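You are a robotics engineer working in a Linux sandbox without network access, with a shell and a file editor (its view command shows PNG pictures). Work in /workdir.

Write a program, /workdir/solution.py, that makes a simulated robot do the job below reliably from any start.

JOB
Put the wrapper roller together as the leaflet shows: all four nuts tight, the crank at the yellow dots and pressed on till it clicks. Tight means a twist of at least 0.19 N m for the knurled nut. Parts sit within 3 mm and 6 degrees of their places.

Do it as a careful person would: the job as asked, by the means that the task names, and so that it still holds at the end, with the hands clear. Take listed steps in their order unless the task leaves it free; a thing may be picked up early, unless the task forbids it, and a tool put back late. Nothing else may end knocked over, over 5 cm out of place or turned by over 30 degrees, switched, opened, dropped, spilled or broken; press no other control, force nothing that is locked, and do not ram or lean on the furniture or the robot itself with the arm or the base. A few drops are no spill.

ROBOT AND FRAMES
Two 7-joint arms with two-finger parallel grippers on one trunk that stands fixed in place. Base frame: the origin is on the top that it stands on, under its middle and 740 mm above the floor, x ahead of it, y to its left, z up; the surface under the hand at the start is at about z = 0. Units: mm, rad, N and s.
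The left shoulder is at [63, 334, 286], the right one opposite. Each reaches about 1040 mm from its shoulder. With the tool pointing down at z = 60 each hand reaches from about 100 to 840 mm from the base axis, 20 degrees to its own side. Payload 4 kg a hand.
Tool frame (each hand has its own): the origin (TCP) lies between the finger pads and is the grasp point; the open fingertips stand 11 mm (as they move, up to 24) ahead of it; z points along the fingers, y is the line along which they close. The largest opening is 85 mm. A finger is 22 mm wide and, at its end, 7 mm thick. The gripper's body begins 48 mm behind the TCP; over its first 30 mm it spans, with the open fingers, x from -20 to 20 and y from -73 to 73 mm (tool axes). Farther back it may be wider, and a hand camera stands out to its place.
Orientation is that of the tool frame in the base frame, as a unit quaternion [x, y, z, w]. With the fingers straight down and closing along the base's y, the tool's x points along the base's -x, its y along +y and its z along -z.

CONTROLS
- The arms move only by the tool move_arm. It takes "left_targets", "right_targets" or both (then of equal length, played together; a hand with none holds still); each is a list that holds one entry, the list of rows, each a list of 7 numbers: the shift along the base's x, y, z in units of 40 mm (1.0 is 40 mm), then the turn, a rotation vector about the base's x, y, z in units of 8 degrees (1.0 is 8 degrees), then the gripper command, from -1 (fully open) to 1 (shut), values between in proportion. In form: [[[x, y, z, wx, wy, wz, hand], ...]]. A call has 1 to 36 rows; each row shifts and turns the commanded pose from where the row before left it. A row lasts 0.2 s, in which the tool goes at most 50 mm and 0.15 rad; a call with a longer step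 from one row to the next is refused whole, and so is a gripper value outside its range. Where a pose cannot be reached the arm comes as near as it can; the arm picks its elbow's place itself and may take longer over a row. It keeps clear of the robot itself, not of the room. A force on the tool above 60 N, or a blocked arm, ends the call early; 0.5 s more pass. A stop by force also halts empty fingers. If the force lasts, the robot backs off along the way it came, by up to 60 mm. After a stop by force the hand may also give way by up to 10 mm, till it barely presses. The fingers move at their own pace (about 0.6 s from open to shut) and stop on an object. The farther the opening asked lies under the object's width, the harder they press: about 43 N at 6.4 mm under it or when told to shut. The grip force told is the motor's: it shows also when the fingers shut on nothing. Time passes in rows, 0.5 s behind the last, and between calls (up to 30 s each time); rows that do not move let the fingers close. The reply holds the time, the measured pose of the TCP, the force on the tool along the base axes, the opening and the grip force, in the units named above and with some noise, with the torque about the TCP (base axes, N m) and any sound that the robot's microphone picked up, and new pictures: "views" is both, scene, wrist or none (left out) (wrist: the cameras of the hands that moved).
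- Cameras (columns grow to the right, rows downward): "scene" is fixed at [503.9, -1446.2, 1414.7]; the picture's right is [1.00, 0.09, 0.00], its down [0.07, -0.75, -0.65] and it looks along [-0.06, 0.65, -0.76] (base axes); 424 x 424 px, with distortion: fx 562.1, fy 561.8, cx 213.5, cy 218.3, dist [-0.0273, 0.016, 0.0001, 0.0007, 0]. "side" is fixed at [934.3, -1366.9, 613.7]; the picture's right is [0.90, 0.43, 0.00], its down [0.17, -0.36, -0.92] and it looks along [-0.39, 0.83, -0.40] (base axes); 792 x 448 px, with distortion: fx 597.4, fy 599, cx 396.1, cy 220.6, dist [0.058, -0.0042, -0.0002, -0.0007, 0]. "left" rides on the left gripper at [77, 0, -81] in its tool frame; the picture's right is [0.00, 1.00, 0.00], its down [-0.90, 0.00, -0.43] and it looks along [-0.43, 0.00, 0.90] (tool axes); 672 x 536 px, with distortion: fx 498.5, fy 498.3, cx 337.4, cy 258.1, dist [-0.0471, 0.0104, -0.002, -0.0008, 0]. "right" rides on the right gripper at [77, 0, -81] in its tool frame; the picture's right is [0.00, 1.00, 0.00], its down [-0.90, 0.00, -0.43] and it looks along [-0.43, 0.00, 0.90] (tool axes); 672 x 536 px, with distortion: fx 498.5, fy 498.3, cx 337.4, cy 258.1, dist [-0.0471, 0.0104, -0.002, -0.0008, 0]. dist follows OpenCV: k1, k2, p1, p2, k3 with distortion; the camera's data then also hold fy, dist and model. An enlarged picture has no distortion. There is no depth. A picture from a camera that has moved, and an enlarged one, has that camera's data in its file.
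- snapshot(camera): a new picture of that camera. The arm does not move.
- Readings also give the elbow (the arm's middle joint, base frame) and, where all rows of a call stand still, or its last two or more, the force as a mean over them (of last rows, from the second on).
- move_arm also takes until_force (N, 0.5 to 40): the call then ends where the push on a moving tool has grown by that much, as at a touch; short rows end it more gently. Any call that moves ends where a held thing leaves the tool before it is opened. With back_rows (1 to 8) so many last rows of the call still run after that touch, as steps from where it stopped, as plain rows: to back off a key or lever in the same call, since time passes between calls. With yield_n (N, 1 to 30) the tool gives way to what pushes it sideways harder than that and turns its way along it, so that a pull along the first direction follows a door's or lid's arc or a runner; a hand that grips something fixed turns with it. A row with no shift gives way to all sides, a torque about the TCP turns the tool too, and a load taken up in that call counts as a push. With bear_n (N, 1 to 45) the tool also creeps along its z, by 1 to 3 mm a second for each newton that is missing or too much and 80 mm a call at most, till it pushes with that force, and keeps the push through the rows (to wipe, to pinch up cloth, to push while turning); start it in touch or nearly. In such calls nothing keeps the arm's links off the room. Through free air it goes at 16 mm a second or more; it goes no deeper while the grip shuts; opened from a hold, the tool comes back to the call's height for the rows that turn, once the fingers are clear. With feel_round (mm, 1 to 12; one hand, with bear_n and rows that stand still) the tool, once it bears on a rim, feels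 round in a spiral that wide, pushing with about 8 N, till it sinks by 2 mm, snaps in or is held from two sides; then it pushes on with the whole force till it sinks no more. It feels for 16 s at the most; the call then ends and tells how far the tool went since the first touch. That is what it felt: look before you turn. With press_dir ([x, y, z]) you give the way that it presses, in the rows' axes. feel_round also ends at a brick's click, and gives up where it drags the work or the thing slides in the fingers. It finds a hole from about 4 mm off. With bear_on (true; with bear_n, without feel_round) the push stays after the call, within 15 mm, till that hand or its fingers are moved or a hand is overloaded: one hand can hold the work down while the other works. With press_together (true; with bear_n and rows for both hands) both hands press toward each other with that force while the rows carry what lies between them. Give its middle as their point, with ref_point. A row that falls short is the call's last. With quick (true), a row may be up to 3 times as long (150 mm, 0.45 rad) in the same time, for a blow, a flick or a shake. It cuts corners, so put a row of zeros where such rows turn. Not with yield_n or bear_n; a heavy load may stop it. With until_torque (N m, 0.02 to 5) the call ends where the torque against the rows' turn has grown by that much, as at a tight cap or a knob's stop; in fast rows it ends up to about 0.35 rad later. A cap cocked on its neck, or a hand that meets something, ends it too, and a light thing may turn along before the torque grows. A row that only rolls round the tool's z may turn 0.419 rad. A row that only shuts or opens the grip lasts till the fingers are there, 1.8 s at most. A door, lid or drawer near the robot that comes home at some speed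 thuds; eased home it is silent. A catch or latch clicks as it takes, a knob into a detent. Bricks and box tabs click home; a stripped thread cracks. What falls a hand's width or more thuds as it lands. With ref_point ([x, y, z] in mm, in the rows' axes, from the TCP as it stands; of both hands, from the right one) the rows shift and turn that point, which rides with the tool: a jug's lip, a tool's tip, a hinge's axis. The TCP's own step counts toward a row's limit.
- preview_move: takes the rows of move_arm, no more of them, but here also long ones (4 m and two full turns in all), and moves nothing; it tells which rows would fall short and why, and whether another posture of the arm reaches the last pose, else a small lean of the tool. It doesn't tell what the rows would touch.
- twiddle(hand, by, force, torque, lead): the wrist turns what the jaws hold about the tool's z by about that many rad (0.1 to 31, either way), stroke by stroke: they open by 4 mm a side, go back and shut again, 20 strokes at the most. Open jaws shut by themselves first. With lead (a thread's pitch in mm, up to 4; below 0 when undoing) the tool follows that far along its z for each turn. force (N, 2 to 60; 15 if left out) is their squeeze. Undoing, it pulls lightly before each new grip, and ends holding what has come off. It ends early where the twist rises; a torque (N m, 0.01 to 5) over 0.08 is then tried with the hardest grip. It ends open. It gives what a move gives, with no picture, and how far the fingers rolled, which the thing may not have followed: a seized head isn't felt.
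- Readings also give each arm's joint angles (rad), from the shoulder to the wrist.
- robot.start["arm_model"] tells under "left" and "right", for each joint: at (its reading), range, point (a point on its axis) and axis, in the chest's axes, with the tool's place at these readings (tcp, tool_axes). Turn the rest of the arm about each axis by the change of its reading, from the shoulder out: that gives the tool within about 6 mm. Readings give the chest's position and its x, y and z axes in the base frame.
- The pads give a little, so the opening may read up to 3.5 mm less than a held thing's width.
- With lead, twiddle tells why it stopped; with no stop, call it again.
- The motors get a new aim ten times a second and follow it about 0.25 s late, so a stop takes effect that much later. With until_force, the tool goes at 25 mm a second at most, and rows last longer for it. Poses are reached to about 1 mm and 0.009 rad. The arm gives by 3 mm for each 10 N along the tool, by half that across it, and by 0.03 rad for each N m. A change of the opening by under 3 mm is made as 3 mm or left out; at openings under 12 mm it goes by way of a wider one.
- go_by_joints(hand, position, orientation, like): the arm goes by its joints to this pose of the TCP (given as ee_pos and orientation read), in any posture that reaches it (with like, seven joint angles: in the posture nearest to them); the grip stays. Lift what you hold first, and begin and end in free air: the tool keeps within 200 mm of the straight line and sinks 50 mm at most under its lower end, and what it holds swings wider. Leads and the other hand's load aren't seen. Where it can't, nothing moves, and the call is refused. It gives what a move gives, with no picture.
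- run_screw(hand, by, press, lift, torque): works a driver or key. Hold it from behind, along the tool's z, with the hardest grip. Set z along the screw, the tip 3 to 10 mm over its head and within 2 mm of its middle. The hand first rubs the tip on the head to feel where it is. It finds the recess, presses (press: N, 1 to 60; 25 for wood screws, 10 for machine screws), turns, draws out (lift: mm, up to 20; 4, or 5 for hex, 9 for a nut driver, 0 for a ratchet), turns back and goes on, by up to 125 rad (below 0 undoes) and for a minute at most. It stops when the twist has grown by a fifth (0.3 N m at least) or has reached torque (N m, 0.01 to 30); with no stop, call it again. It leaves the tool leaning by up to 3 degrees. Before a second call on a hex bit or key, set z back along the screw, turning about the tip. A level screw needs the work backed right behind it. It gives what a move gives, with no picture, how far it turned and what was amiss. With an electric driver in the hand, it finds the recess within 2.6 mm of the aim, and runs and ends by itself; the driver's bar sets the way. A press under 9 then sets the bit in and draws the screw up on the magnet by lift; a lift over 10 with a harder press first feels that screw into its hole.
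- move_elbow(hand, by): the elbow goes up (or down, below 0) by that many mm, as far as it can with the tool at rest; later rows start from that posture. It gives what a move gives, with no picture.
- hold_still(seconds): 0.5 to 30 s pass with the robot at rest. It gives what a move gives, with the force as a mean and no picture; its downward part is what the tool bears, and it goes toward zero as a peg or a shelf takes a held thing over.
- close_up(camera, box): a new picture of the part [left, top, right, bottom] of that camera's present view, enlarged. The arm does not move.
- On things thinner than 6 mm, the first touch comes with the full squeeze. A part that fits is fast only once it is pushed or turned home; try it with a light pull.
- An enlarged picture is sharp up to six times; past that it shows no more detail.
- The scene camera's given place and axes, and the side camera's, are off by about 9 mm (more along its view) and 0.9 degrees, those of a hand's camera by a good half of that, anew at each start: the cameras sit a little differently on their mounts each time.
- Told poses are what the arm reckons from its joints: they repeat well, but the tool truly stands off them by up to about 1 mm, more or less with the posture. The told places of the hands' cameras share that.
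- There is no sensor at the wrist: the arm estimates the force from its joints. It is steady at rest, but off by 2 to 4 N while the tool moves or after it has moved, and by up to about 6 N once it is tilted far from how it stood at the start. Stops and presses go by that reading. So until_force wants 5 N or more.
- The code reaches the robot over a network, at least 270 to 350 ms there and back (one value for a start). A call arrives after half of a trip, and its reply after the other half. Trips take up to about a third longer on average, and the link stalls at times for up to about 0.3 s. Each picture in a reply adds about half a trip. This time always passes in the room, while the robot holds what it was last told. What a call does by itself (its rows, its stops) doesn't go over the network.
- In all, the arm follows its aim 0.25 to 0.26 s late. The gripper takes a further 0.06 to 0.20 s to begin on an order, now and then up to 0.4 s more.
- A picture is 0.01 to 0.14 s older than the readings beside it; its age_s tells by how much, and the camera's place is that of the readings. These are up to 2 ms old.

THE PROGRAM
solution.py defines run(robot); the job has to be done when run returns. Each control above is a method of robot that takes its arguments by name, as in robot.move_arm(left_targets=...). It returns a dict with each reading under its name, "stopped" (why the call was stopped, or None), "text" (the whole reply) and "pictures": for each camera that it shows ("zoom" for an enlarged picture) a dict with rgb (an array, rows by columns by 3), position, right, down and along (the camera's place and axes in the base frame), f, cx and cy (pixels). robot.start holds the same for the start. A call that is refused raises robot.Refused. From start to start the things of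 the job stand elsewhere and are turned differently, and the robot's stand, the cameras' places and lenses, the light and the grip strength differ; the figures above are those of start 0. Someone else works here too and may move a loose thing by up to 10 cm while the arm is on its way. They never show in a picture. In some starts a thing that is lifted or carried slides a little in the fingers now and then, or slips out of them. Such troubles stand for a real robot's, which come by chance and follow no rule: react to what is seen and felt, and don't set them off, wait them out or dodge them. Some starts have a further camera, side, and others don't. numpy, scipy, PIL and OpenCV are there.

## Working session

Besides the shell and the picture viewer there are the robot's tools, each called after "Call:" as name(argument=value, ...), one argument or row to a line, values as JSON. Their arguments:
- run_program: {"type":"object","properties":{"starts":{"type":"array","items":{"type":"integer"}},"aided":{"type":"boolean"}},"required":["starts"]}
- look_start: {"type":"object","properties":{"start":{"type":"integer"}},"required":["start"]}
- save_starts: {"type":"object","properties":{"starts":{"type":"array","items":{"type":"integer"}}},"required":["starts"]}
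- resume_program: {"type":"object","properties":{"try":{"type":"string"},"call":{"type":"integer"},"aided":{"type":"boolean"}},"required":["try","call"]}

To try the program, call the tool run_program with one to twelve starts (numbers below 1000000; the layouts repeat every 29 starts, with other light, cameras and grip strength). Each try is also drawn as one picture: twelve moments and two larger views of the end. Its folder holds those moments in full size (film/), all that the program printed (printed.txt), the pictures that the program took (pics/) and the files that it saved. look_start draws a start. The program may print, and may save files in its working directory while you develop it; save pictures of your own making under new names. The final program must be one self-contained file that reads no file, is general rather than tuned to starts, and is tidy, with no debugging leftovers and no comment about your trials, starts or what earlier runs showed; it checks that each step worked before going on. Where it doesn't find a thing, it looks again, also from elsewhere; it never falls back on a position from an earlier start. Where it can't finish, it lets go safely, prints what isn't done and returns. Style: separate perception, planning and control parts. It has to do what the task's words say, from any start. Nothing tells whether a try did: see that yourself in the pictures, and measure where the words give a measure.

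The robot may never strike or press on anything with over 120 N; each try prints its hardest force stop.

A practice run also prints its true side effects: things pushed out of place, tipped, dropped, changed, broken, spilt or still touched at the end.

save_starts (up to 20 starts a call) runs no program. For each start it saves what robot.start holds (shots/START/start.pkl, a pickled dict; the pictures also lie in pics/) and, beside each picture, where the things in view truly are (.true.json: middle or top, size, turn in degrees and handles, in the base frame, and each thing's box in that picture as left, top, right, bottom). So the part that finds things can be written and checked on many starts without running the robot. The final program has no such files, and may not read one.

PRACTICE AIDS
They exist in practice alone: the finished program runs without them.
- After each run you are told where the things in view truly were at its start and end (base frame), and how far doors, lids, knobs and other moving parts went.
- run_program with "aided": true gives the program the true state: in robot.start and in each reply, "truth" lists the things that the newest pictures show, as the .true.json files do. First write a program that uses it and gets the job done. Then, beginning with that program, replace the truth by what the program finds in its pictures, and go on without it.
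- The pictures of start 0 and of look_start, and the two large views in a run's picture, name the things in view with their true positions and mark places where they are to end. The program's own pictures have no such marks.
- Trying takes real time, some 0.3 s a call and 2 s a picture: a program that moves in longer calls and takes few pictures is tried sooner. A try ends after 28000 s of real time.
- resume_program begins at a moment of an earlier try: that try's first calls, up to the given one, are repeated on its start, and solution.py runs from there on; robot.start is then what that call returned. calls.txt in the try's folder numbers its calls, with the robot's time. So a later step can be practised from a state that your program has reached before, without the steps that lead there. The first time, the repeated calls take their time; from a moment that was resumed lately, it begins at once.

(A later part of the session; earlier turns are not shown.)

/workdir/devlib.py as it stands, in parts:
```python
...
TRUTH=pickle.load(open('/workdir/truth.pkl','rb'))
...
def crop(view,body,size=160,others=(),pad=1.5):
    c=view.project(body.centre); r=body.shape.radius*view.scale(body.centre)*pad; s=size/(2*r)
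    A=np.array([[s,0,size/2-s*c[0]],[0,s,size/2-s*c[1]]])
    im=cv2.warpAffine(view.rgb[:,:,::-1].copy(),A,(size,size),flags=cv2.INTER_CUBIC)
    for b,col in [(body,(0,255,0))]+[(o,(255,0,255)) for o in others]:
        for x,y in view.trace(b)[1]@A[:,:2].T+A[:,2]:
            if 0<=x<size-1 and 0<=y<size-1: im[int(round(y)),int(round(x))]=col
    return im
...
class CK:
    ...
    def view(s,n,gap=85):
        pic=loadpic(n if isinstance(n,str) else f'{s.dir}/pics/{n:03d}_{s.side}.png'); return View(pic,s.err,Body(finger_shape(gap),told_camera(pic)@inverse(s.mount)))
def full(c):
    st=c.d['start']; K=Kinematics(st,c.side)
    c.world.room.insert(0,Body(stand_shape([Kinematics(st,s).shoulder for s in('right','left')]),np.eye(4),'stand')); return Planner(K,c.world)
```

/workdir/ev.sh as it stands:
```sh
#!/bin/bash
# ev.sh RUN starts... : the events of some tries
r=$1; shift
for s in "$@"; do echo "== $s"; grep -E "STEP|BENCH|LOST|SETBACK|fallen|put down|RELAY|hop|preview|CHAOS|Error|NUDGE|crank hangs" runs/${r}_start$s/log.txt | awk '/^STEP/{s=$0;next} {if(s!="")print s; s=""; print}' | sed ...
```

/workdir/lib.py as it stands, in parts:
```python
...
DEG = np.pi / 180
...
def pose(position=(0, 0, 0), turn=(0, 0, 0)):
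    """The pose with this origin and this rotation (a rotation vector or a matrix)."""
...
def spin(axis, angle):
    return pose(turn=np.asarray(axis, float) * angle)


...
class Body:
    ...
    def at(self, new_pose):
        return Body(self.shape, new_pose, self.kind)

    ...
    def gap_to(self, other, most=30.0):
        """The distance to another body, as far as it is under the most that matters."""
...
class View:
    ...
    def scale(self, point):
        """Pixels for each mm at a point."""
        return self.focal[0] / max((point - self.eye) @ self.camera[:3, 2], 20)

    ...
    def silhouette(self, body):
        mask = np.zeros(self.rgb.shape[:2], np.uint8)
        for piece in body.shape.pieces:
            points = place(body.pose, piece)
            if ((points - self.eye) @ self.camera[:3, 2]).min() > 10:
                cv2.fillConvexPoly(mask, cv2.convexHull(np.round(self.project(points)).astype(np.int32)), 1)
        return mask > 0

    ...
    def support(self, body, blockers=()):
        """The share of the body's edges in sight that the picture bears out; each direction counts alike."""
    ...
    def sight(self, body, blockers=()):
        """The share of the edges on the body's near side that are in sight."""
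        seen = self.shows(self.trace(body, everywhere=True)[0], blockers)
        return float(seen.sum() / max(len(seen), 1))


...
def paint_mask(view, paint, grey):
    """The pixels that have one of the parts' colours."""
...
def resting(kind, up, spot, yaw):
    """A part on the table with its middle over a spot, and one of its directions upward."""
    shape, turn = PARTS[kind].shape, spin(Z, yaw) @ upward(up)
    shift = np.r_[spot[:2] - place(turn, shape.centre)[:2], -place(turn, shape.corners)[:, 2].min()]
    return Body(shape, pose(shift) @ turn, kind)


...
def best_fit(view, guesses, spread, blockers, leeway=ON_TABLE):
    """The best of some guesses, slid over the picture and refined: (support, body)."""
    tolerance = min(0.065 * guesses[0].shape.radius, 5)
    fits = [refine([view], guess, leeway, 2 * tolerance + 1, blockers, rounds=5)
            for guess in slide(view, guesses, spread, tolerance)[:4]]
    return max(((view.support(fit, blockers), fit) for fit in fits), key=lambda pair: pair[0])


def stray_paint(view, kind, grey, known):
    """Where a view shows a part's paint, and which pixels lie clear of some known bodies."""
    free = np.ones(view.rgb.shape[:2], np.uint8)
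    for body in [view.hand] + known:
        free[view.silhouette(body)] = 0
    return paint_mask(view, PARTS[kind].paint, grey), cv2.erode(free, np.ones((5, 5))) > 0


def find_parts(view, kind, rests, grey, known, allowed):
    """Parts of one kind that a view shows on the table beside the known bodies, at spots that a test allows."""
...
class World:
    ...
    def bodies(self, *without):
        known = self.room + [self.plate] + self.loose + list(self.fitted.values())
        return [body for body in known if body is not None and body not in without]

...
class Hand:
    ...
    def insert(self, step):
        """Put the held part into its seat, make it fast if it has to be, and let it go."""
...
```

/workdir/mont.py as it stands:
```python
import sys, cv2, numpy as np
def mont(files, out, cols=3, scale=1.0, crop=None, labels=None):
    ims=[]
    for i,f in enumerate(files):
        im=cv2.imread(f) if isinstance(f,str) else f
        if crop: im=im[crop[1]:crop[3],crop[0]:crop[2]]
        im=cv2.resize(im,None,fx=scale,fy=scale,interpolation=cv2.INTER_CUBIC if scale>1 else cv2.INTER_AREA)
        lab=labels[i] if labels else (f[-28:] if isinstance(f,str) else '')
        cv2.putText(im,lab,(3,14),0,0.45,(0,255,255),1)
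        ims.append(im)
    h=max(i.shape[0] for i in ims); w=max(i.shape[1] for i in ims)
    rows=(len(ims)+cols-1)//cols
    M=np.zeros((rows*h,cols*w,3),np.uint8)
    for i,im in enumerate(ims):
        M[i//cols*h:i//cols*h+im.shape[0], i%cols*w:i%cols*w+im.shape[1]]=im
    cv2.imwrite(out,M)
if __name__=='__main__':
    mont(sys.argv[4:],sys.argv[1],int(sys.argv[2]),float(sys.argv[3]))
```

Call:
run_program(
  starts=[12,14,15,16,18,19,22,23,24,26,27,50],
)

```text
start 12: the program ran to its end; ended at 1924 s after 722 calls; force stops 0; side effects: none; picture: runs/033_start12/film.png
truly, at the start (base frame, mm): side frame middle [190.0, -175.0, 44.0], turned -28.0 degrees; bridge bar middle [203.0, -376.0, 6.0], turned -53.0 degrees; bearing block middle [267.0, -117.0, 17.0], turned -86.0 degrees; bearing block middle [220.0, -65.0, 17.0], turned -171.0 degrees; dough ramp middle [244.0, 40.0, 29.0], turned -36.0 degrees; side frame middle [370.0, -420.0, 44.0], turned -54.0 degrees; bridge bar middle [516.0, -393.0, 6.0], turned -177.0 degrees; bearing block middle [480.0, -459.0, 17.0], turned -3.0 degrees; bearing block middle [286.0, -431.0, 17.0], turned -36.0 degrees; dough ramp middle [618.0, -347.0, 29.0], turned 146.0 degrees; drive roller middle [464.0, -165.0, 29.0], turned 42.0 degrees; pressure roller middle [509.0, -110.0, 29.0], turned 42.0 degrees; knurled nut middle [98.0, -37.0, 7.0], turned -177.0 degrees; knurled nut middle [130.0, -96.0, 7.0], turned -169.0 degrees; knurled nut middle [461.0, -529.0, 7.0], turned -39.0 degrees; knurled nut middle [616.0, -472.0, 7.0], turned -21.0 degrees
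truly, at the end (base frame, mm): side frame middle [418.0, -304.0, 58.0], turned -45.0 degrees; bridge bar middle [417.0, -305.0, 108.0], turned 135.0 degrees; bearing block middle [418.0, -304.0, 85.0], turned 135.0 degrees; bearing block middle [418.0, -304.0, 52.0], turned 135.0 degrees; dough ramp middle [318.0, -283.0, 43.0], turned -45.0 degrees; side frame middle [297.0, -183.0, 58.0], turned -45.0 degrees; bridge bar middle [298.0, -183.0, 108.0], turned -47.0 degrees; bearing block middle [297.0, -183.0, 52.0], turned 135.0 degrees; bearing block middle [297.0, -183.0, 85.0], turned -45.0 degrees; dough ramp middle [396.0, -205.0, 43.0], turned 135.0 degrees; drive roller middle [363.0, -248.0, 62.0], turned -135.0 degrees; pressure roller middle [354.0, -241.0, 95.0], turned 45.0 degrees; knurled nut middle [438.0, -283.0, 121.0], turned 105.0 degrees; knurled nut middle [396.0, -325.0, 121.0], turned 117.0 degrees; knurled nut middle [276.0, -205.0, 121.0], turned -125.0 degrees; knurled nut middle [318.0, -163.0, 121.0], turned -110.0 degrees

start 14: the program ran to its end; ended at 1569 s after 778 calls; force stops 0; side effects: none; picture: runs/033_start14/film.png
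truly, at the start (base frame, mm): side frame middle [242.0, -205.0, 44.0], turned -37.0 degrees; bridge bar middle [154.0, -54.0, 6.0], turned 149.0 degrees; bearing block middle [233.0, -433.0, 17.0], turned -11.0 degrees; bearing block middle [100.0, -147.0, 17.0], turned -104.0 degrees; dough ramp middle [337.0, -82.0, 29.0], turned -154.0 degrees; side frame middle [450.0, -496.0, 44.0], turned -51.0 degrees; bridge bar middle [344.0, -520.0, 6.0], turned 122.0 degrees; bearing block middle [406.0, -580.0, 17.0], turned 55.0 degrees; bearing block middle [745.0, -340.0, 17.0], turned -141.0 degrees; dough ramp middle [605.0, -427.0, 29.0], turned -63.0 degrees; drive roller middle [458.0, -222.0, 29.0], turned 45.0 degrees; pressure roller middle [500.0, -165.0, 29.0], turned 45.0 degrees; knurled nut middle [118.0, -218.0, 7.0], turned -21.0 degrees; knurled nut middle [33.0, -119.0, 7.0], turned 18.0 degrees; knurled nut middle [414.0, -643.0, 7.0], turned 60.0 degrees; knurled nut middle [552.0, -502.0, 7.0], turned 103.0 degrees
truly, at the end (base frame, mm): side frame middle [417.0, -375.0, 58.0], turned 135.0 degrees; bridge bar middle [154.0, -54.0, 6.0], turned 149.0 degrees; bearing block middle [297.0, -255.0, 86.0], turned 135.0 degrees; bearing block middle [417.0, -375.0, 86.0], turned 136.0 degrees; dough ramp middle [337.0, -82.0, 29.0], turned -154.0 degrees; side frame middle [298.0, -255.0, 58.0], turned -45.0 degrees; bridge bar middle [298.0, -254.0, 109.0], turned 135.0 degrees; bearing block middle [297.0, -255.0, 53.0], turned 135.0 degrees; bearing block middle [417.0, -374.0, 53.0], turned 135.0 degrees; dough ramp middle [605.0, -427.0, 29.0], turned -63.0 degrees; drive roller middle [360.0, -318.0, 62.0], turned 44.0 degrees; pressure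 roller middle [353.0, -310.0, 95.0], turned 44.0 degrees; knurled nut middle [118.0, -218.0, 7.0], turned -21.0 degrees; knurled nut middle [33.0, -119.0, 7.0], turned 18.0 degrees; knurled nut middle [414.0, -643.0, 7.0], turned 60.0 degrees; knurled nut middle [552.0, -502.0, 7.0], turned 103.0 degrees
FAILED Setback(Setback('no bar can be gripped'))

start 15: the program ran to its end; ended at 1898 s after 712 calls; force stops 0; side effects: none; picture: runs/033_start15/film.png
truly, at the start (base frame, mm): side frame middle [224.0, -295.0, 44.0], turned -40.0 degrees; bridge bar middle [421.0, -583.0, 6.0], turned -139.0 degrees; bearing block middle [120.0, -427.0, 17.0], turned 126.0 degrees; bearing block middle [194.0, -409.0, 17.0], turned 84.0 degrees; dough ramp middle [311.0, -141.0, 29.0], turned -36.0 degrees; side frame middle [468.0, -528.0, 44.0], turned -36.0 degrees; bridge bar middle [376.0, -629.0, 6.0], turned -138.0 degrees; bearing block middle [336.0, -656.0, 17.0], turned 104.0 degrees; bearing block middle [649.0, -565.0, 17.0], turned -41.0 degrees; dough ramp middle [565.0, -429.0, 29.0], turned 43.0 degrees; drive roller middle [446.0, -293.0, 29.0], turned 46.0 degrees; pressure roller middle [487.0, -235.0, 29.0], turned 46.0 degrees; knurled nut middle [117.0, -220.0, 7.0], turned -76.0 degrees; knurled nut middle [153.0, -302.0, 7.0], turned 60.0 degrees; knurled nut middle [537.0, -553.0, 7.0], turned -53.0 degrees; knurled nut middle [449.0, -674.0, 7.0], turned 170.0 degrees
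truly, at the end (base frame, mm): side frame middle [417.0, -446.0, 58.0], turned 135.0 degrees; bridge bar middle [296.0, -325.0, 108.0], turned -45.0 degrees; bearing block middle [418.0, -446.0, 85.0], turned -45.0 degrees; bearing block middle [297.0, -324.0, 85.0], turned 135.0 degrees; dough ramp middle [396.0, -346.0, 43.0], turned 135.0 degrees; side frame middle [297.0, -325.0, 58.0], turned 135.0 degrees; bridge bar middle [418.0, -445.0, 108.0], turned 135.0 degrees; bearing block middle [296.0, -325.0, 52.0], turned -45.0 degrees; bearing block middle [418.0, -446.0, 52.0], turned 135.0 degrees; dough ramp middle [318.0, -425.0, 43.0], turned -45.0 degrees; drive roller middle [361.0, -389.0, 62.0], turned -135.0 degrees; pressure roller middle [354.0, -382.0, 95.0], turned 45.0 degrees; knurled nut middle [396.0, -467.0, 121.0], turned -171.0 degrees; knurled nut middle [438.0, -424.0, 121.0], turned -17.0 degrees; knurled nut middle [276.0, -346.0, 121.0], turned -120.0 degrees; knurled nut middle [318.0, -304.0, 121.0], turned 84.0 degrees

start 16: the program ran to its end; ended at 1780 s after 651 calls; force stops 0; side effects: none; picture: runs/033_start16/film.png
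truly, at the start (base frame, mm): side frame middle [232.0, -173.0, 44.0], turned -37.0 degrees; bridge bar middle [344.0, 23.0, 6.0], turned 35.0 degrees; bearing block middle [251.0, 61.0, 17.0], turned -122.0 degrees; bearing block middle [132.0, -233.0, 17.0], turned 106.0 degrees; dough ramp middle [252.0, -27.0, 29.0], turned -39.0 degrees; side frame middle [495.0, -320.0, 44.0], turned -48.0 degrees; bridge bar middle [413.0, -524.0, 6.0], turned 23.0 degrees; bearing block middle [278.0, -417.0, 17.0], turned -152.0 degrees; bearing block middle [677.0, -439.0, 17.0], turned 127.0 degrees; dough ramp middle [575.0, -403.0, 29.0], turned -87.0 degrees; drive roller middle [456.0, -146.0, 29.0], turned 45.0 degrees; pressure roller middle [498.0, -89.0, 29.0], turned 45.0 degrees; knurled nut middle [178.0, -114.0, 7.0], turned -165.0 degrees; knurled nut middle [367.0, -568.0, 7.0], turned 124.0 degrees; knurled nut middle [492.0, -483.0, 7.0], turned -152.0 degrees; crank middle [671.0, -300.0, 10.0], turned 22.0 degrees
truly, at the end (base frame, mm): side frame middle [418.0, -304.0, 58.0], turned -45.0 degrees; bridge bar middle [297.0, -184.0, 108.0], turned -45.0 degrees; bearing block middle [418.0, -304.0, 52.0], turned 135.0 degrees; bearing block middle [418.0, -304.0, 85.0], turned -45.0 degrees; dough ramp middle [319.0, -283.0, 43.0], turned -45.0 degrees; side frame middle [297.0, -183.0, 58.0], turned -45.0 degrees; bridge bar middle [417.0, -303.0, 108.0], turned 135.0 degrees; bearing block middle [297.0, -183.0, 85.0], turned -45.0 degrees; bearing block middle [297.0, -183.0, 52.0], turned 135.0 degrees; dough ramp middle [396.0, -205.0, 43.0], turned 135.0 degrees; drive roller middle [362.0, -247.0, 62.0], turned -135.0 degrees; pressure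 roller middle [354.0, -240.0, 95.0], turned 45.0 degrees; knurled nut middle [396.0, -325.0, 121.0], turned 26.0 degrees; knurled nut middle [438.0, -283.0, 121.0], turned 105.0 degrees; knurled nut middle [318.0, -163.0, 121.0], turned 106.0 degrees; knurled nut middle [276.0, -205.0, 121.0], turned -116.0 degrees

start 18: the program ran to its end; ended at 1968 s after 738 calls; force stops 0; side effects: none; picture: runs/033_start18/film.png
truly, at the start (base frame, mm): side frame middle [221.0, -292.0, 44.0], turned -47.0 degrees; bridge bar middle [168.0, -402.0, 6.0], turned 22.0 degrees; bearing block middle [117.0, -246.0, 17.0], turned -17.0 degrees; bearing block middle [42.0, -95.0, 17.0], turned -3.0 degrees; dough ramp middle [323.0, -135.0, 29.0], turned -145.0 degrees; side frame middle [416.0, -515.0, 44.0], turned -41.0 degrees; bridge bar middle [686.0, -535.0, 6.0], turned -73.0 degrees; bearing block middle [481.0, -626.0, 17.0], turned -25.0 degrees; bearing block middle [547.0, -701.0, 17.0], turned 156.0 degrees; dough ramp middle [528.0, -552.0, 29.0], turned -62.0 degrees; drive roller middle [462.0, -299.0, 29.0], turned 46.0 degrees; pressure roller middle [503.0, -241.0, 29.0], turned 46.0 degrees; knurled nut middle [163.0, -170.0, 7.0], turned -20.0 degrees; knurled nut middle [448.0, -680.0, 7.0], turned -41.0 degrees; knurled nut middle [593.0, -500.0, 7.0], turned 145.0 degrees; crank middle [641.0, -447.0, 10.0], turned 57.0 degrees
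truly, at the end (base frame, mm): side frame middle [418.0, -446.0, 58.0], turned 135.0 degrees; bridge bar middle [417.0, -446.0, 108.0], turned -45.0 degrees; bearing block middle [296.0, -325.0, 85.0], turned -45.0 degrees; bearing block middle [418.0, -446.0, 85.0], turned -45.0 degrees; dough ramp middle [396.0, -346.0, 43.0], turned 135.0 degrees; side frame middle [297.0, -325.0, 58.0], turned 135.0 degrees; bridge bar middle [297.0, -325.0, 108.0], turned -45.0 degrees; bearing block middle [296.0, -325.0, 52.0], turned 135.0 degrees; bearing block middle [417.0, -446.0, 52.0], turned -45.0 degrees; dough ramp middle [318.0, -425.0, 43.0], turned -45.0 degrees; drive roller middle [362.0, -390.0, 62.0], turned -135.0 degrees; pressure roller middle [353.0, -382.0, 95.0], turned 45.0 degrees; knurled nut middle [438.0, -424.0, 121.0], turned -100.0 degrees; knurled nut middle [396.0, -467.0, 121.0], turned 1.0 degrees; knurled nut middle [318.0, -304.0, 121.0], turned -124.0 degrees; knurled nut middle [276.0, -347.0, 121.0], turned 151.0 degrees

start 19: the program ran to its end; ended at 1596 s after 811 calls; force stops 0; side effects: none; picture: runs/033_start19/film.png
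truly, at the start (base frame, mm): side frame middle [230.0, -209.0, 44.0], turned -42.0 degrees; bridge bar middle [102.0, -61.0, 6.0], turned 102.0 degrees; bearing block middle [228.0, -87.0, 17.0], turned 84.0 degrees; bearing block middle [305.0, -152.0, 17.0], turned -165.0 degrees; dough ramp middle [346.0, -18.0, 29.0], turned 150.0 degrees; side frame middle [329.0, -414.0, 44.0], turned -40.0 degrees; bridge bar middle [388.0, -513.0, 6.0], turned 110.0 degrees; bearing block middle [562.0, -427.0, 17.0], turned 78.0 degrees; bearing block middle [804.0, -294.0, 17.0], turned 64.0 degrees; dough ramp middle [501.0, -564.0, 29.0], turned -115.0 degrees; drive roller middle [526.0, -218.0, 29.0], turned 46.0 degrees; pressure roller middle [567.0, -161.0, 29.0], turned 46.0 degrees; knurled nut middle [135.0, -218.0, 7.0], turned 146.0 degrees; knurled nut middle [128.0, -154.0, 7.0], turned -91.0 degrees; knurled nut middle [652.0, -441.0, 7.0], turned 110.0 degrees; knurled nut middle [573.0, -489.0, 7.0], turned 51.0 degrees
truly, at the end (base frame, mm): side frame middle [453.0, -339.0, 58.0], turned -45.0 degrees; bridge bar middle [349.0, -489.0, 9.0], turned 9.0 degrees; bearing block middle [332.0, -219.0, 86.0], turned -45.0 degrees; bearing block middle [454.0, -339.0, 53.0], turned 135.0 degrees; dough ramp middle [346.0, -18.0, 29.0], turned 150.0 degrees; side frame middle [333.0, -219.0, 58.0], turned -45.0 degrees; bridge bar middle [333.0, -219.0, 109.0], turned -45.0 degrees; bearing block middle [333.0, -219.0, 53.0], turned 135.0 degrees; bearing block middle [453.0, -339.0, 86.0], turned 135.0 degrees; dough ramp middle [501.0, -564.0, 29.0], turned -115.0 degrees; drive roller middle [398.0, -284.0, 62.0], turned 45.0 degrees; pressure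 roller middle [390.0, -276.0, 95.0], turned 45.0 degrees; knurled nut middle [135.0, -218.0, 7.0], turned 146.0 degrees; knurled nut middle [128.0, -154.0, 7.0], turned -91.0 degrees; knurled nut middle [652.0, -441.0, 7.0], turned 110.0 degrees; knurled nut middle [573.0, -489.0, 7.0], turned 51.0 degrees
FAILED Setback(Lost('the bar was left to find its rest'))

start 22: the program ran to its end; ended at 1862 s after 687 calls; force stops 0; side effects: none; picture: runs/033_start22/film.png
truly, at the start (base frame, mm): side frame middle [226.0, -172.0, 44.0], turned -22.0 degrees; bridge bar middle [221.0, -309.0, 6.0], turned 83.0 degrees; bearing block middle [67.0, -109.0, 17.0], turned -6.0 degrees; bearing block middle [403.0, -10.0, 17.0], turned -101.0 degrees; dough ramp middle [203.0, 23.0, 29.0], turned -73.0 degrees; side frame middle [282.0, -394.0, 44.0], turned -47.0 degrees; bridge bar middle [502.0, -365.0, 6.0], turned 125.0 degrees; bearing block middle [600.0, -514.0, 17.0], turned 148.0 degrees; bearing block middle [384.0, -460.0, 17.0], turned 116.0 degrees; dough ramp middle [620.0, -399.0, 29.0], turned -136.0 degrees; drive roller middle [463.0, -162.0, 29.0], turned 44.0 degrees; pressure roller middle [506.0, -106.0, 29.0], turned 44.0 degrees; knurled nut middle [152.0, -124.0, 7.0], turned -69.0 degrees; knurled nut middle [352.0, -57.0, 7.0], turned 89.0 degrees; knurled nut middle [490.0, -523.0, 7.0], turned 41.0 degrees; knurled nut middle [533.0, -501.0, 7.0], turned -89.0 degrees
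truly, at the end (base frame, mm): side frame middle [297.0, -183.0, 58.0], turned -45.0 degrees; bridge bar middle [418.0, -303.0, 108.0], turned -45.0 degrees; bearing block middle [418.0, -303.0, 85.0], turned -45.0 degrees; bearing block middle [418.0, -303.0, 52.0], turned 135.0 degrees; dough ramp middle [396.0, -205.0, 43.0], turned 135.0 degrees; side frame middle [418.0, -304.0, 58.0], turned 135.0 degrees; bridge bar middle [297.0, -183.0, 108.0], turned 135.0 degrees; bearing block middle [297.0, -183.0, 85.0], turned -45.0 degrees; bearing block middle [297.0, -183.0, 52.0], turned 135.0 degrees; dough ramp middle [318.0, -283.0, 43.0], turned -45.0 degrees; drive roller middle [362.0, -248.0, 62.0], turned -135.0 degrees; pressure roller middle [354.0, -240.0, 95.0], turned 46.0 degrees; knurled nut middle [438.0, -283.0, 121.0], turned -164.0 degrees; knurled nut middle [276.0, -205.0, 121.0], turned -26.0 degrees; knurled nut middle [318.0, -163.0, 121.0], turned -45.0 degrees; knurled nut middle [396.0, -325.0, 121.0], turned -172.0 degrees

start 23: the program ran to its end; ended at 2072 s after 777 calls; force stops 0; side effects: none; picture: runs/033_start23/film.png
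truly, at the start (base frame, mm): side frame middle [166.0, -265.0, 44.0], turned -29.0 degrees; bridge bar middle [346.0, 41.0, 6.0], turned -35.0 degrees; bearing block middle [145.0, -408.0, 17.0], turned -61.0 degrees; bearing block middle [264.0, -3.0, 17.0], turned 156.0 degrees; dough ramp middle [264.0, -100.0, 29.0], turned 40.0 degrees; side frame middle [444.0, -365.0, 44.0], turned -57.0 degrees; bridge bar middle [634.0, -266.0, 6.0], turned 84.0 degrees; bearing block middle [456.0, -431.0, 17.0], turned -71.0 degrees; bearing block middle [630.0, -424.0, 17.0], turned -104.0 degrees; dough ramp middle [558.0, -332.0, 29.0], turned -61.0 degrees; drive roller middle [457.0, -150.0, 29.0], turned 40.0 degrees; pressure roller middle [504.0, -97.0, 29.0], turned 40.0 degrees; knurled nut middle [69.0, -221.0, 7.0], turned -21.0 degrees; knurled nut middle [117.0, -122.0, 7.0], turned -137.0 degrees; knurled nut middle [512.0, -528.0, 7.0], turned 68.0 degrees; knurled nut middle [558.0, -509.0, 7.0], turned 60.0 degrees
truly, at the end (base frame, mm): side frame middle [417.0, -304.0, 58.0], turned -45.0 degrees; bridge bar middle [298.0, -184.0, 108.0], turned -45.0 degrees; bearing block middle [417.0, -304.0, 85.0], turned -45.0 degrees; bearing block middle [297.0, -184.0, 85.0], turned 135.0 degrees; dough ramp middle [396.0, -204.0, 43.0], turned 135.0 degrees; side frame middle [297.0, -184.0, 58.0], turned -45.0 degrees; bridge bar middle [417.0, -304.0, 108.0], turned 135.0 degrees; bearing block middle [297.0, -184.0, 52.0], turned -45.0 degrees; bearing block middle [417.0, -304.0, 52.0], turned -45.0 degrees; dough ramp middle [319.0, -283.0, 43.0], turned -45.0 degrees; drive roller middle [362.0, -249.0, 62.0], turned -135.0 degrees; pressure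 roller middle [353.0, -241.0, 95.0], turned 45.0 degrees; knurled nut middle [438.0, -283.0, 121.0], turned -122.0 degrees; knurled nut middle [396.0, -325.0, 121.0], turned 139.0 degrees; knurled nut middle [276.0, -205.0, 121.0], turned 38.0 degrees; knurled nut middle [318.0, -162.0, 121.0], turned -21.0 degrees

start 24: the program ran to its end; ended at 1819 s after 678 calls; force stops 0; side effects: none; picture: runs/033_start24/film.png
truly, at the start (base frame, mm): side frame middle [201.0, -452.0, 44.0], turned -8.0 degrees; bridge bar middle [252.0, -249.0, 6.0], turned 80.0 degrees; bearing block middle [101.0, -443.0, 17.0], turned 50.0 degrees; bearing block middle [204.0, -540.0, 17.0], turned 134.0 degrees; dough ramp middle [301.0, -108.0, 29.0], turned 2.0 degrees; side frame middle [330.0, -558.0, 44.0], turned -38.0 degrees; bridge bar middle [307.0, -655.0, 6.0], turned -153.0 degrees; bearing block middle [624.0, -351.0, 17.0], turned -105.0 degrees; bearing block middle [792.0, -395.0, 17.0], turned 82.0 degrees; dough ramp middle [507.0, -516.0, 29.0], turned 50.0 degrees; drive roller middle [456.0, -293.0, 29.0], turned 44.0 degrees; pressure roller middle [499.0, -237.0, 29.0], turned 44.0 degrees; knurled nut middle [46.0, -204.0, 7.0], turned -36.0 degrees; knurled nut middle [149.0, -27.0, 7.0], turned 67.0 degrees; knurled nut middle [607.0, -621.0, 7.0], turned -39.0 degrees; knurled nut middle [580.0, -587.0, 7.0], turned -120.0 degrees
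truly, at the end (base frame, mm): side frame middle [417.0, -446.0, 58.0], turned -45.0 degrees; bridge bar middle [416.0, -446.0, 108.0], turned -45.0 degrees; bearing block middle [417.0, -447.0, 85.0], turned -45.0 degrees; bearing block middle [417.0, -446.0, 52.0], turned -45.0 degrees; dough ramp middle [396.0, -347.0, 43.0], turned 135.0 degrees; side frame middle [297.0, -325.0, 58.0], turned 135.0 degrees; bridge bar middle [298.0, -325.0, 108.0], turned -45.0 degrees; bearing block middle [297.0, -325.0, 52.0], turned -45.0 degrees; bearing block middle [297.0, -324.0, 85.0], turned -45.0 degrees; dough ramp middle [318.0, -424.0, 43.0], turned -45.0 degrees; drive roller middle [362.0, -390.0, 62.0], turned -135.0 degrees; pressure roller middle [354.0, -382.0, 95.0], turned 45.0 degrees; knurled nut middle [438.0, -424.0, 121.0], turned -112.0 degrees; knurled nut middle [396.0, -467.0, 121.0], turned -25.0 degrees; knurled nut middle [318.0, -304.0, 121.0], turned -137.0 degrees; knurled nut middle [276.0, -347.0, 121.0], turned -88.0 degrees

start 26: the program ran to its end; ended at 2147 s after 806 calls; force stops 0; side effects: none; picture: runs/033_start26/film.png
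truly, at the start (base frame, mm): side frame middle [233.0, -224.0, 44.0], turned -64.0 degrees; bridge bar middle [150.0, -396.0, 6.0], turned -166.0 degrees; bearing block middle [342.0, -116.0, 17.0], turned 133.0 degrees; bearing block middle [195.0, -325.0, 17.0], turned -52.0 degrees; dough ramp middle [189.0, -9.0, 29.0], turned -40.0 degrees; side frame middle [464.0, -479.0, 44.0], turned -32.0 degrees; bridge bar middle [691.0, -336.0, 6.0], turned 47.0 degrees; bearing block middle [319.0, -544.0, 17.0], turned -167.0 degrees; bearing block middle [457.0, -565.0, 17.0], turned -101.0 degrees; dough ramp middle [571.0, -450.0, 29.0], turned -51.0 degrees; drive roller middle [480.0, -238.0, 29.0], turned 47.0 degrees; pressure roller middle [520.0, -180.0, 29.0], turned 47.0 degrees; knurled nut middle [126.0, -232.0, 7.0], turned 110.0 degrees; knurled nut middle [84.0, -79.0, 7.0], turned -163.0 degrees; knurled nut middle [454.0, -647.0, 7.0], turned 133.0 degrees; knurled nut middle [557.0, -607.0, 7.0], turned -133.0 degrees
truly, at the end (base frame, mm): side frame middle [418.0, -375.0, 58.0], turned 135.0 degrees; bridge bar middle [417.0, -376.0, 108.0], turned 135.0 degrees; bearing block middle [296.0, -255.0, 52.0], turned 135.0 degrees; bearing block middle [418.0, -375.0, 85.0], turned -45.0 degrees; dough ramp middle [397.0, -276.0, 43.0], turned 135.0 degrees; side frame middle [297.0, -256.0, 58.0], turned 135.0 degrees; bridge bar middle [296.0, -254.0, 108.0], turned 135.0 degrees; bearing block middle [418.0, -376.0, 52.0], turned 135.0 degrees; bearing block middle [296.0, -255.0, 85.0], turned -45.0 degrees; dough ramp middle [318.0, -354.0, 43.0], turned -45.0 degrees; drive roller middle [362.0, -319.0, 62.0], turned -135.0 degrees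; pressure roller middle [352.0, -311.0, 95.0], turned 46.0 degrees; knurled nut middle [438.0, -354.0, 121.0], turned 22.0 degrees; knurled nut middle [396.0, -396.0, 121.0], turned 118.0 degrees; knurled nut middle [276.0, -276.0, 121.0], turned 89.0 degrees; knurled nut middle [318.0, -233.0, 121.0], turned 121.0 degrees

start 27: the program ran to its end; ended at 2071 s after 782 calls; force stops 0; side effects: none; picture: runs/033_start27/film.png
truly, at the start (base frame, mm): side frame middle [212.0, -201.0, 44.0], turned -47.0 degrees; bridge bar middle [81.0, -212.0, 6.0], turned -60.0 degrees; bearing block middle [176.0, -148.0, 17.0], turned -27.0 degrees; bearing block middle [358.0, 50.0, 17.0], turned 146.0 degrees; dough ramp middle [198.0, -52.0, 29.0], turned -73.0 degrees; side frame middle [388.0, -439.0, 44.0], turned -49.0 degrees; bridge bar middle [273.0, -352.0, 6.0], turned 48.0 degrees; bearing block middle [511.0, -473.0, 17.0], turned -78.0 degrees; bearing block middle [781.0, -228.0, 17.0], turned -132.0 degrees; dough ramp middle [520.0, -347.0, 29.0], turned -40.0 degrees; drive roller middle [450.0, -146.0, 29.0], turned 40.0 degrees; pressure roller middle [497.0, -93.0, 29.0], turned 40.0 degrees; knurled nut middle [14.0, -90.0, 7.0], turned 35.0 degrees; knurled nut middle [245.0, 43.0, 7.0], turned 33.0 degrees; knurled nut middle [500.0, -561.0, 7.0], turned 50.0 degrees; knurled nut middle [422.0, -507.0, 7.0], turned 67.0 degrees
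truly, at the end (base frame, mm): side frame middle [416.0, -304.0, 58.0], turned -45.0 degrees; bridge bar middle [417.0, -305.0, 108.0], turned -46.0 degrees; bearing block middle [296.0, -183.0, 85.0], turned -45.0 degrees; bearing block middle [416.0, -303.0, 52.0], turned 135.0 degrees; dough ramp middle [395.0, -205.0, 43.0], turned 135.0 degrees; side frame middle [296.0, -183.0, 58.0], turned 135.0 degrees; bridge bar middle [297.0, -183.0, 108.0], turned 135.0 degrees; bearing block middle [296.0, -183.0, 52.0], turned -45.0 degrees; bearing block middle [417.0, -304.0, 85.0], turned 135.0 degrees; dough ramp middle [318.0, -283.0, 43.0], turned -45.0 degrees; drive roller middle [361.0, -248.0, 62.0], turned -135.0 degrees; pressure roller middle [353.0, -240.0, 95.0], turned 45.0 degrees; knurled nut middle [438.0, -283.0, 121.0], turned -15.0 degrees; knurled nut middle [318.0, -163.0, 121.0], turned -54.0 degrees; knurled nut middle [396.0, -326.0, 121.0], turned -11.0 degrees; knurled nut middle [276.0, -205.0, 121.0], turned 166.0 degrees

start 50: the program ran to its end; ended at 2027 s after 758 calls; force stops 0; side effects: none; picture: runs/033_start50/film.png
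truly, at the start (base frame, mm): side frame middle [196.0, -200.0, 44.0], turned -39.0 degrees; bridge bar middle [291.0, -408.0, 6.0], turned 176.0 degrees; bearing block middle [202.0, -75.0, 17.0], turned -53.0 degrees; bearing block middle [139.0, -103.0, 17.0], turned -58.0 degrees; dough ramp middle [278.0, 65.0, 29.0], turned 133.0 degrees; side frame middle [348.0, -437.0, 44.0], turned -48.0 degrees; bridge bar middle [633.0, -296.0, 6.0], turned -132.0 degrees; bearing block middle [343.0, -537.0, 17.0], turned -167.0 degrees; bearing block middle [504.0, -481.0, 17.0], turned -142.0 degrees; dough ramp middle [580.0, -314.0, 29.0], turned -44.0 degrees; drive roller middle [446.0, -142.0, 29.0], turned 43.0 degrees; pressure roller middle [491.0, -87.0, 29.0], turned 43.0 degrees; knurled nut middle [264.0, -113.0, 7.0], turned -84.0 degrees; knurled nut middle [261.0, -20.0, 7.0], turned 101.0 degrees; knurled nut middle [468.0, -533.0, 7.0], turned 89.0 degrees; knurled nut middle [552.0, -517.0, 7.0], turned 6.0 degrees
truly, at the end (base frame, mm): side frame middle [417.0, -304.0, 58.0], turned -45.0 degrees; bridge bar middle [297.0, -184.0, 108.0], turned -45.0 degrees; bearing block middle [296.0, -184.0, 85.0], turned -45.0 degrees; bearing block middle [417.0, -304.0, 85.0], turned 135.0 degrees; dough ramp middle [396.0, -205.0, 43.0], turned 135.0 degrees; side frame middle [297.0, -184.0, 58.0], turned 135.0 degrees; bridge bar middle [418.0, -304.0, 108.0], turned -45.0 degrees; bearing block middle [418.0, -304.0, 52.0], turned -45.0 degrees; bearing block middle [296.0, -184.0, 52.0], turned -45.0 degrees; dough ramp middle [317.0, -283.0, 43.0], turned -45.0 degrees; drive roller middle [362.0, -249.0, 62.0], turned -135.0 degrees;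 pressure roller middle [353.0, -240.0, 95.0], turned 45.0 degrees; knurled nut middle [438.0, -283.0, 121.0], turned -155.0 degrees; knurled nut middle [275.0, -205.0, 121.0], turned -88.0 degrees; knurled nut middle [318.0, -163.0, 121.0], turned 51.0 degrees; knurled nut middle [396.0, -325.0, 121.0], turned -61.0 degrees
```

```bash
cd /workdir; N=45 ./ev.sh 033 14 19; N=12 ./ev.sh 033 12 15 16 18 22 23 24 26 27 50
```

```text
== 14
STEP upper plain block call 365
LOST the block is not where it was
STEP plain bar call 483
 fallen bar 0.46 [ 383.33 -307.88 52.02] [-0.55 0.27 -0.79]
 fallen bar 0.46 [ 385.7 -330.51 39.14] [0.71 0.01 0.71]
 fallen bar 0.27 [ 281.65 -210.8 42.54] [ 0.24 0.89 -0.38]
 fallen bar 0.24 [ 342.36 -351.73 86.79] [ 0.1 -0.88 0.46]
 fallen bar 0.33 [ 416.83 -410.78 13.74] [-0.98 -0.03 0.19]
 fallen bar 0.2 [ 401.9 -312.36 49.94] [-0.92 0.08 -0.39]
 fallen bar 0.34 [ 349.08 -275.9 45.37] [ 0.78 -0.03 0.62]
 fallen bar 0.53 [154.26 -52.16 7.28] [ 0.01 -0. 1. ]
STEP dotted bar call 681
 fallen bar 0.48 [ 385.23 -329.69 39.64] [ 0.69 -0.01 -0.72]
 fallen bar 0.54 [ 388.94 -324.12 46.35] [ 0.61 -0.05 -0.79]
     23 SETBACK no bar can be gripped
 log('STEP',step.name,'call',robot.n); job.do(step); save(job,robot,str(i+1))
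== 19
STEP lower dotted block call 143
LOST the lower dotted block does not sit in its place
 fallen block 0.72 [ 452.78 -339.57 52.79] [-0. -0.02 1. ]
STEP dotted bar call 371
LOST the bar slipped out of the fingers
 fallen bar 0.31 [ 386.06 -248.93 49.06] [-0.89 -0.01 -0.45]
 fallen bar 0.87 [ 324.28 -122.62 7.33] [-0.04 -0.01 -1. ]
LOST the bar slipped out of the fingers
 fallen bar 0.46 [ 386.57 -238.35 66.77] [ 0.93 0.04 -0.37]
 fallen bar 0.9 [300.59 -65.89 7.82] [0.01 0.01 1. ]
LOST the bar slipped out of the fingers
 fallen bar 0.85 [ 383.49 -144.41 21.11] [-0.96 0.26 0.12]
 RELAY bar right [ 370.59 -520.11 6. ]
 put down bar [ 370.59 -520.11 6. ] [ 0. 0. -1.] False [-0.02 0.57 1.09]
LOST the bar was left to find its rest
 fallen bar 0.78 [ 370.87 -512.54 9.8 ] [1. 0.01 0. ]
 RELAY bar right [ 395.32 -544.88 6. ]
 put down bar [ 395.32 -544.88 6. ] [ 0. 0. -1.] False [0.94 1.44 1.02]
LOST the bar was left to find its rest
 fallen bar 0.78 [ 400.71 -537.64 10.2 ] [1. 0.01 0. ]
 RELAY bar right [ 345.86 -495.35 6. ]
 put down bar [ 345.86 -495.35 6. ] [ 0. 0. -1.] False [1.45 0.95 1.37]
LOST the bar was left to find its rest
 fallen bar 0.81 [ 351.1 -487.32 10.72] [ 1. -0.05 -0. ]
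 RELAY bar right [ 370.59 -520.11 6. ]
 put down bar [ 370.59 -520.11 6. ] [ 0. 0. -1.] False [1.18 1.35 3.59]
LOST the bar was left to find its rest
 fallen bar 0.8 [ 374.99 -513.39 9.81] [-1. 0.02 0.02]
 RELAY bar right [ 395.32 -544.88 6. ]
 put down bar [ 395.32 -544.88 6. ] [ 0. 0. -1.] False [1.27 2.1 2.9 ]
LOST the bar was left to find its rest
 fallen bar 0.82 [ 394.46 -545.24 9.56] [ 1. -0.03 -0. ]
 RELAY bar right [ 345.86 -495.35 6. ]
 put down bar [ 345.86 -495.35 6. ] [ 0. 0. -1.] False [0.84 2.35 1.79]
LOST the bar was left to find its rest
 fallen bar 0.8 [ 350.86 -486.15 9.65] [ 1. 0.01 -0.01]
 RELAY bar right [ 370.59 -520.11 6. ]
 put down bar [ 370.59 -520.11 6. ] [ 0. 0. -1.] False [0.15 2.99 2.49]
LOST the bar was left to find its rest
 fallen bar 0.79 [ 374.75 -511.02 10.19] [-1. -0.03 -0.02]
 RELAY bar right [ 395.32 -544.88 6. ]
 put down bar [ 395.32 -544.88 6. ] [ 0. 0. -1.] False [0.09 2.25 2.22]
LOST the bar was left to find its rest
 fallen bar 0.8 [ 392.61 -549.46 9.23] [ 1. 0. -0.01]
 RELAY bar right [ 345.86 -495.35 6. ]
== 12
STEP upper dotted block call 257
 RELAY block right [ 409.3 -608.88 16.5 ]
 put down block [ 409.3 -608.88 16.5 ] [0. 0. 1.] True [ 0.49 -1.38 0.31]
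STEP dotted front nut call 483
      2  preview right hand row 4: the arm would meet the robot's body
      2  preview right hand row 5: joint 6, 7 at its end
STEP crank call 624
 crank hangs 8.02 [ 0.57 0.11 -0.05]
 crank hangs -3.17 [0.3 1.2 0.29]
 crank hangs -3.3 [0.29 0.99 0.33]
== 15
 hop True [-2.56 -0.42 -2.79 1.32 0.21 1.58 -2.01] [-0.17 0.73 0.48 0.85 0.04 1.49 -1.23]
STEP upper dotted block call 253
 RELAY block right [ 236.63 -577.39 16.5 ]
 put down block [ 236.63 -577.39 16.5 ] [0. 0. 1.] True [ 0.09 -0.71 -0.01]
STEP crank call 633
 crank hangs 4.93 [-1.13 -0.22 0.02]
 crank hangs -1.49 [-1.31 -0.07 0.28]
== 16
STEP dotted back nut call 468
 preview right hand row 4: joint 6, 7 at its end
 preview right hand row 6: joint 6, 7 at its end
      2  preview right hand row 4: joint 6, 7 at its end
STEP crank call 583
 crank hangs 12.87 [-1.48 -0.07 0.05]
 crank hangs -1.71 [-1.38 0.82 0.28]
== 18
STEP upper dotted block call 277
 RELAY block right [ 410.96 -599.65 16.5 ]
 put down block [ 410.96 -599.65 16.5 ] [0. 0. 1.] True [-0.37 -0.12 -0.23]
STEP dotted front nut call 501
LOST the fingers missed the nut
STEP crank call 653
 crank hangs 11.84 [ 0.02 -0.35 -0.04]
 crank hangs 3.33 [-0.32 -0.34 0.33]
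 crank hangs -0.91 [-0.37 0.09 0.28]
== 22
STEP upper dotted block call 247
 RELAY block right [311.74 36.4 16.5 ]
 preview right hand row 11: joint 6, 7 at its end
 preview right hand row 12: joint 6, 7 at its end
 preview right hand row 11: joint 6, 7 at its end
 put down block [311.74 36.4 16.5 ] [0. 0. 1.] True [0.53 0.28 0.69]
STEP crank call 615
 crank hangs 12.92 [0. 0.03 0.01]
 crank hangs -1.79 [-0.02 1.14 0.19]
== 23
STEP lower dotted block call 193
LOST the lower dotted block does not sit in its place
 fallen block 0.68 [ 416.3 -303.44 52.92] [-0. -0. 1.]
STEP upper plain block call 279
LOST the fingers missed the block
STEP upper dotted block call 330
 RELAY block right [ 410.1 -607.55 16.5 ]
 put down block [ 410.1 -607.55 16.5 ] [0. 0. 1.] True [ 0.2 -0.51 -0.43]
STEP crank call 712
 crank hangs 12.68 [ 0.6 -0.39 0.02]
 crank hangs -1.06 [0.04 0.38 0.12]
== 24
STEP dotted front nut call 464
 preview right hand row 5: joint 6, 7 at its end
 preview right hand row 8: the arm would meet the robot's body
 preview right hand row 6: joint 6, 7 at its end
 preview right hand row 5: joint 6, 7 at its end
STEP crank call 607
 crank hangs 12.01 [ 0.18 -0.44 0.02]
 crank hangs -1.76 [-0.3 0.06 0.25]
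== 26
 hop True [-2.47 -0.5 -2.82 1.19 0.17 1.67 -2.12] [-0.12 0.75 0.08 0.76 0.33 1.62 -1.55]
STEP lower dotted block call 152
LOST the lower dotted block does not sit in its place
 fallen block 0.71 [ 416.48 -375.4 52.79] [ 0.01 -0.01 1. ]
STEP upper dotted block call 286
 RELAY block right [ 435.48 -554.15 16.5 ]
 put down block [ 435.48 -554.15 16.5 ] [0. 0. 1.] True [ 0.33 2.11 -0.25]
LOST the block slipped out of the fingers
 fallen block 0.82 [ 437.9 -544.74 16.19] [0.01 0. 1. ]
STEP front ramp call 621
      2  preview right hand row 4: joint 6, 7 at its end
 preview right hand row 3: joint 6, 7 at its end
== 27
STEP lower plain block call 106
LOST the fingers missed the block
STEP upper dotted block call 276
 RELAY block right [ 508. -460.74 16.5 ]
 put down block [ 508. -460.74 16.5 ] [0. 0. 1.] False [-0.36 -0.53 4.27]
LOST the block was left to find its rest
 fallen block 0.69 [ 508.56 -461.82 16.7 ] [ 0. -0.01 1. ]
STEP dotted front nut call 531
SETBACK the nut lies otherwise than thought
STEP dotted back nut call 577
 RELAY nut right [261.28 34.62 6.85]
 preview right hand row 16: joint 6, 7 at its end
== 50
STEP lower plain block call 104
LOST the block slipped out of the fingers
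 fallen block 0.82 [ 503.19 -460.32 16.16] [0. 0. 1.]
STEP dotted bar call 393
 RELAY ramp right [ 509.46 -409.85 29. ]
 put down ramp [ 509.46 -409.85 29. ] [0. 0. 1.] True [ 0.98 -0.29 0.68]
LOST the fingers missed the bar
STEP crank call 692
 crank hangs 3.92 [ 0.52 0.5 -0.06]
 crank hangs 1.38 [0.72 1.22 0.29]
```

```bash
cd /workdir; export OMP_NUM_THREADS=1 OPENBLAS_NUM_THREADS=1; head -24 runs/033_start14/log.txt | cut -c1-140; cat > /tmp/f.py <<'E'
import sys; sys.path.insert(0,'/workdir')
from devlib import *
c=CK(f'033_start14/ck_0.pkl'); fs=sorted(glob.glob(c.dir+'/pics/*_right.png'))
b=resting('bar',Z,np.array([154,-54,0]),149*DEG); ims=[]
for f in fs[:40]+fs[-75:]:
    v=c.view(f)
    if v.sight(b)>0.7:
        s,q=best_fit(v,[b,b.at(b.pose@spin(Z,np.pi/2))],5,[]); m=paint_mask(v,'black',c.grey); print(f[-14:],round(s,2),round(m[v.silhouette(q)].mean(),2),round(v.scale(q.centre),2)); ims.append(crop(v,q,220))
ims=(ims+[0*ims[0]]*12)[:12]
cv2.imwrite('v/f.png',np.vstack([np.hstack(ims[:6]),np.hstack(ims[6:])]))
E
timeout 200 python3 /tmp/f.py
```

```text
   pads [0.5  0.5  0.5  0.5  0.3  0.3  0.29 0.49 0.5  0.3  0.27 0.31]
   cal [-0.02  0.23 -0.07 -0.13 -0.12 -0.09] [0.53 0.27 0.66]
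calibrated [-3.5  -4.94 -6.34] [0.95 0.88 0.93 0.81 0.95 0.88] [ 356.86 -313.43   -0.03]
survey 541 ['block', 'bar', 'ramp']
survey 410 ['block', 'bar', 'ramp']
survey 286 ['block', 'bar', 'ramp']
survey 249 ['block', 'bar', 'ramp']
survey 158 ['bar']
survey 113 ['bar']
survey 97 ['bar']
survey 84 ['bar']
survey 65 ['bar']
survey 46 ['bar']
survey 30 ['bar']
survey 24 ['bar']
survey 12 ['bar']
survey 10 ['bar']
survey 6 ['bar']
survey 5 ['bar']
survey 4 ['bar']
survey 2 ['bar']
survey 1 ['bar']
survey 0 ['bar']
survey 675 ['bar']
/054_right.png 0.95 0.22 1.16
/099_right.png 0.98 0.89 1.13
/131_right.png 0.96 0.88 1.08
/144_right.png 0.89 0.87 1.14
/167_right.png 0.86 0.92 1.24
/171_right.png 0.95 0.86 1.13
/176_right.png 0.77 0.82 0.88
/185_right.png 0.84 0.9 0.96
/541_right.png 0.96 0.3 1.14
/583_right.png 0.97 0.9 1.42
/697_right.png 0.91 0.94 1.3
/701_right.png 0.93 0.9 1.29
/705_right.png 0.93 0.69 1.59
/747_right.png 0.82 0.86 1.16
/784_right.png 0.97 0.85 1.13
/788_right.png 0.79 0.85 0.92
/793_right.png 0.97 0.42 1.3
```

View /workdir/v/f.png

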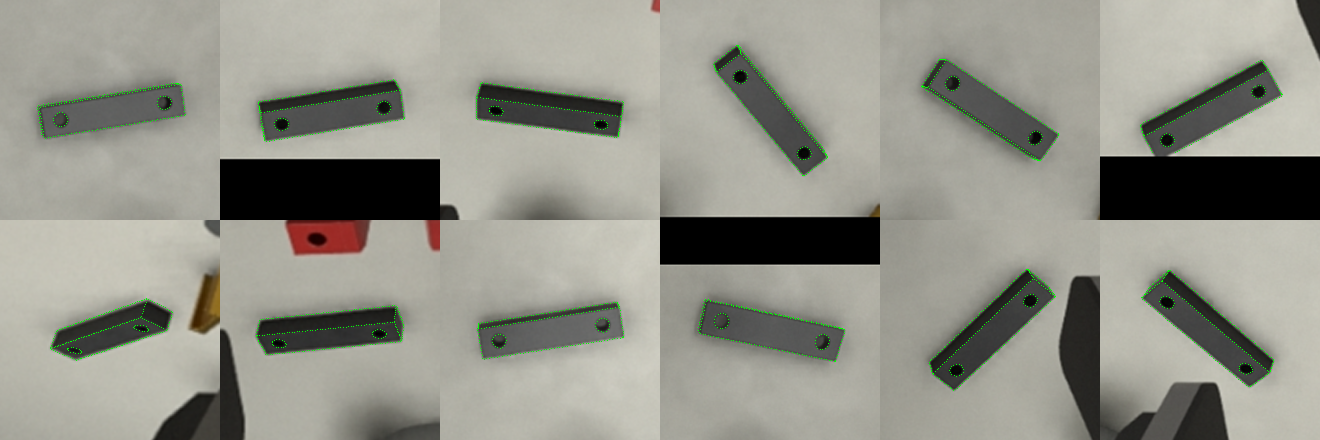

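```bash
cd /workdir; export OMP_NUM_THREADS=1 OPENBLAS_NUM_THREADS=1; cat > /tmp/f.py <<'E'
import sys; sys.path.insert(0,'/workdir')
from devlib import *
c=CK(f'033_start14/ck_0.pkl'); fs=sorted(glob.glob(c.dir+'/pics/*_right.png'))
for b in c.world.loose:
    if b.kind in('crank','bar'):
        print(b.kind,b.centre,[(f[-13:-10],round(v.support(b),2)) for f in fs[:20] for v in [c.view(f)] if v.sight(b)>0.7])
print([ (t['name'],t['centre']) for t in TRUTH[14] if t['name']=='crank'])
E
timeout 200 python3 /tmp/f.py
```

```text
bar [ 343.34 -518.37    6.  ] [('009', 0.78), ('023', 0.81), ('028', 0.9), ('038', 0.86), ('049', 0.9)]
crank [ 707.03 -394.52   10.  ] [('043', 0.62), ('064', 0.61), ('079', 0.5)]
[]
```

```bash
cd /workdir; export OMP_NUM_THREADS=1 OPENBLAS_NUM_THREADS=1; cat > /tmp/f.py <<'E'
import sys; sys.path.insert(0,'/workdir')
from devlib import *
import lib
c=CK(f'033_start14/ck_0.pkl'); full(c)
b=resting('bar',Z,np.array([154,-54,0]),149*DEG)
print([(o.kind,o.centre,o.gap_to(b)) for o in c.world.bodies() if o.gap_to(b)<20])
ims=[]
for n in (54,99,131,144):
    v=c.view(n); known=c.world.bodies()
    print(n,[q.centre for q in find_parts(v,'bar',[Z],c.grey,known,c.world.on_bench)],v.sight(b,known))
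    p,fr=stray_paint(v,'bar',c.grey,known); im=v.rgb[:,:,::-1].copy(); im[p&fr]=(255,0,255); ims.append(im)
cv2.imwrite('v/f.png',cv2.resize(np.vstack([np.hstack(ims[:2]),np.hstack(ims[2:])]),None,fx=.8,fy=.8))
E
timeout 200 python3 /tmp/f.py
```

```text
[('nut', array([169.41, -27.68,   6.85]), np.float64(-4.766666694837289))]
54 [] 0.7364016736401674
99 [] 0.7450980392156863
131 [] 0.7933884297520661
144 [] 0.7686274509803922
```

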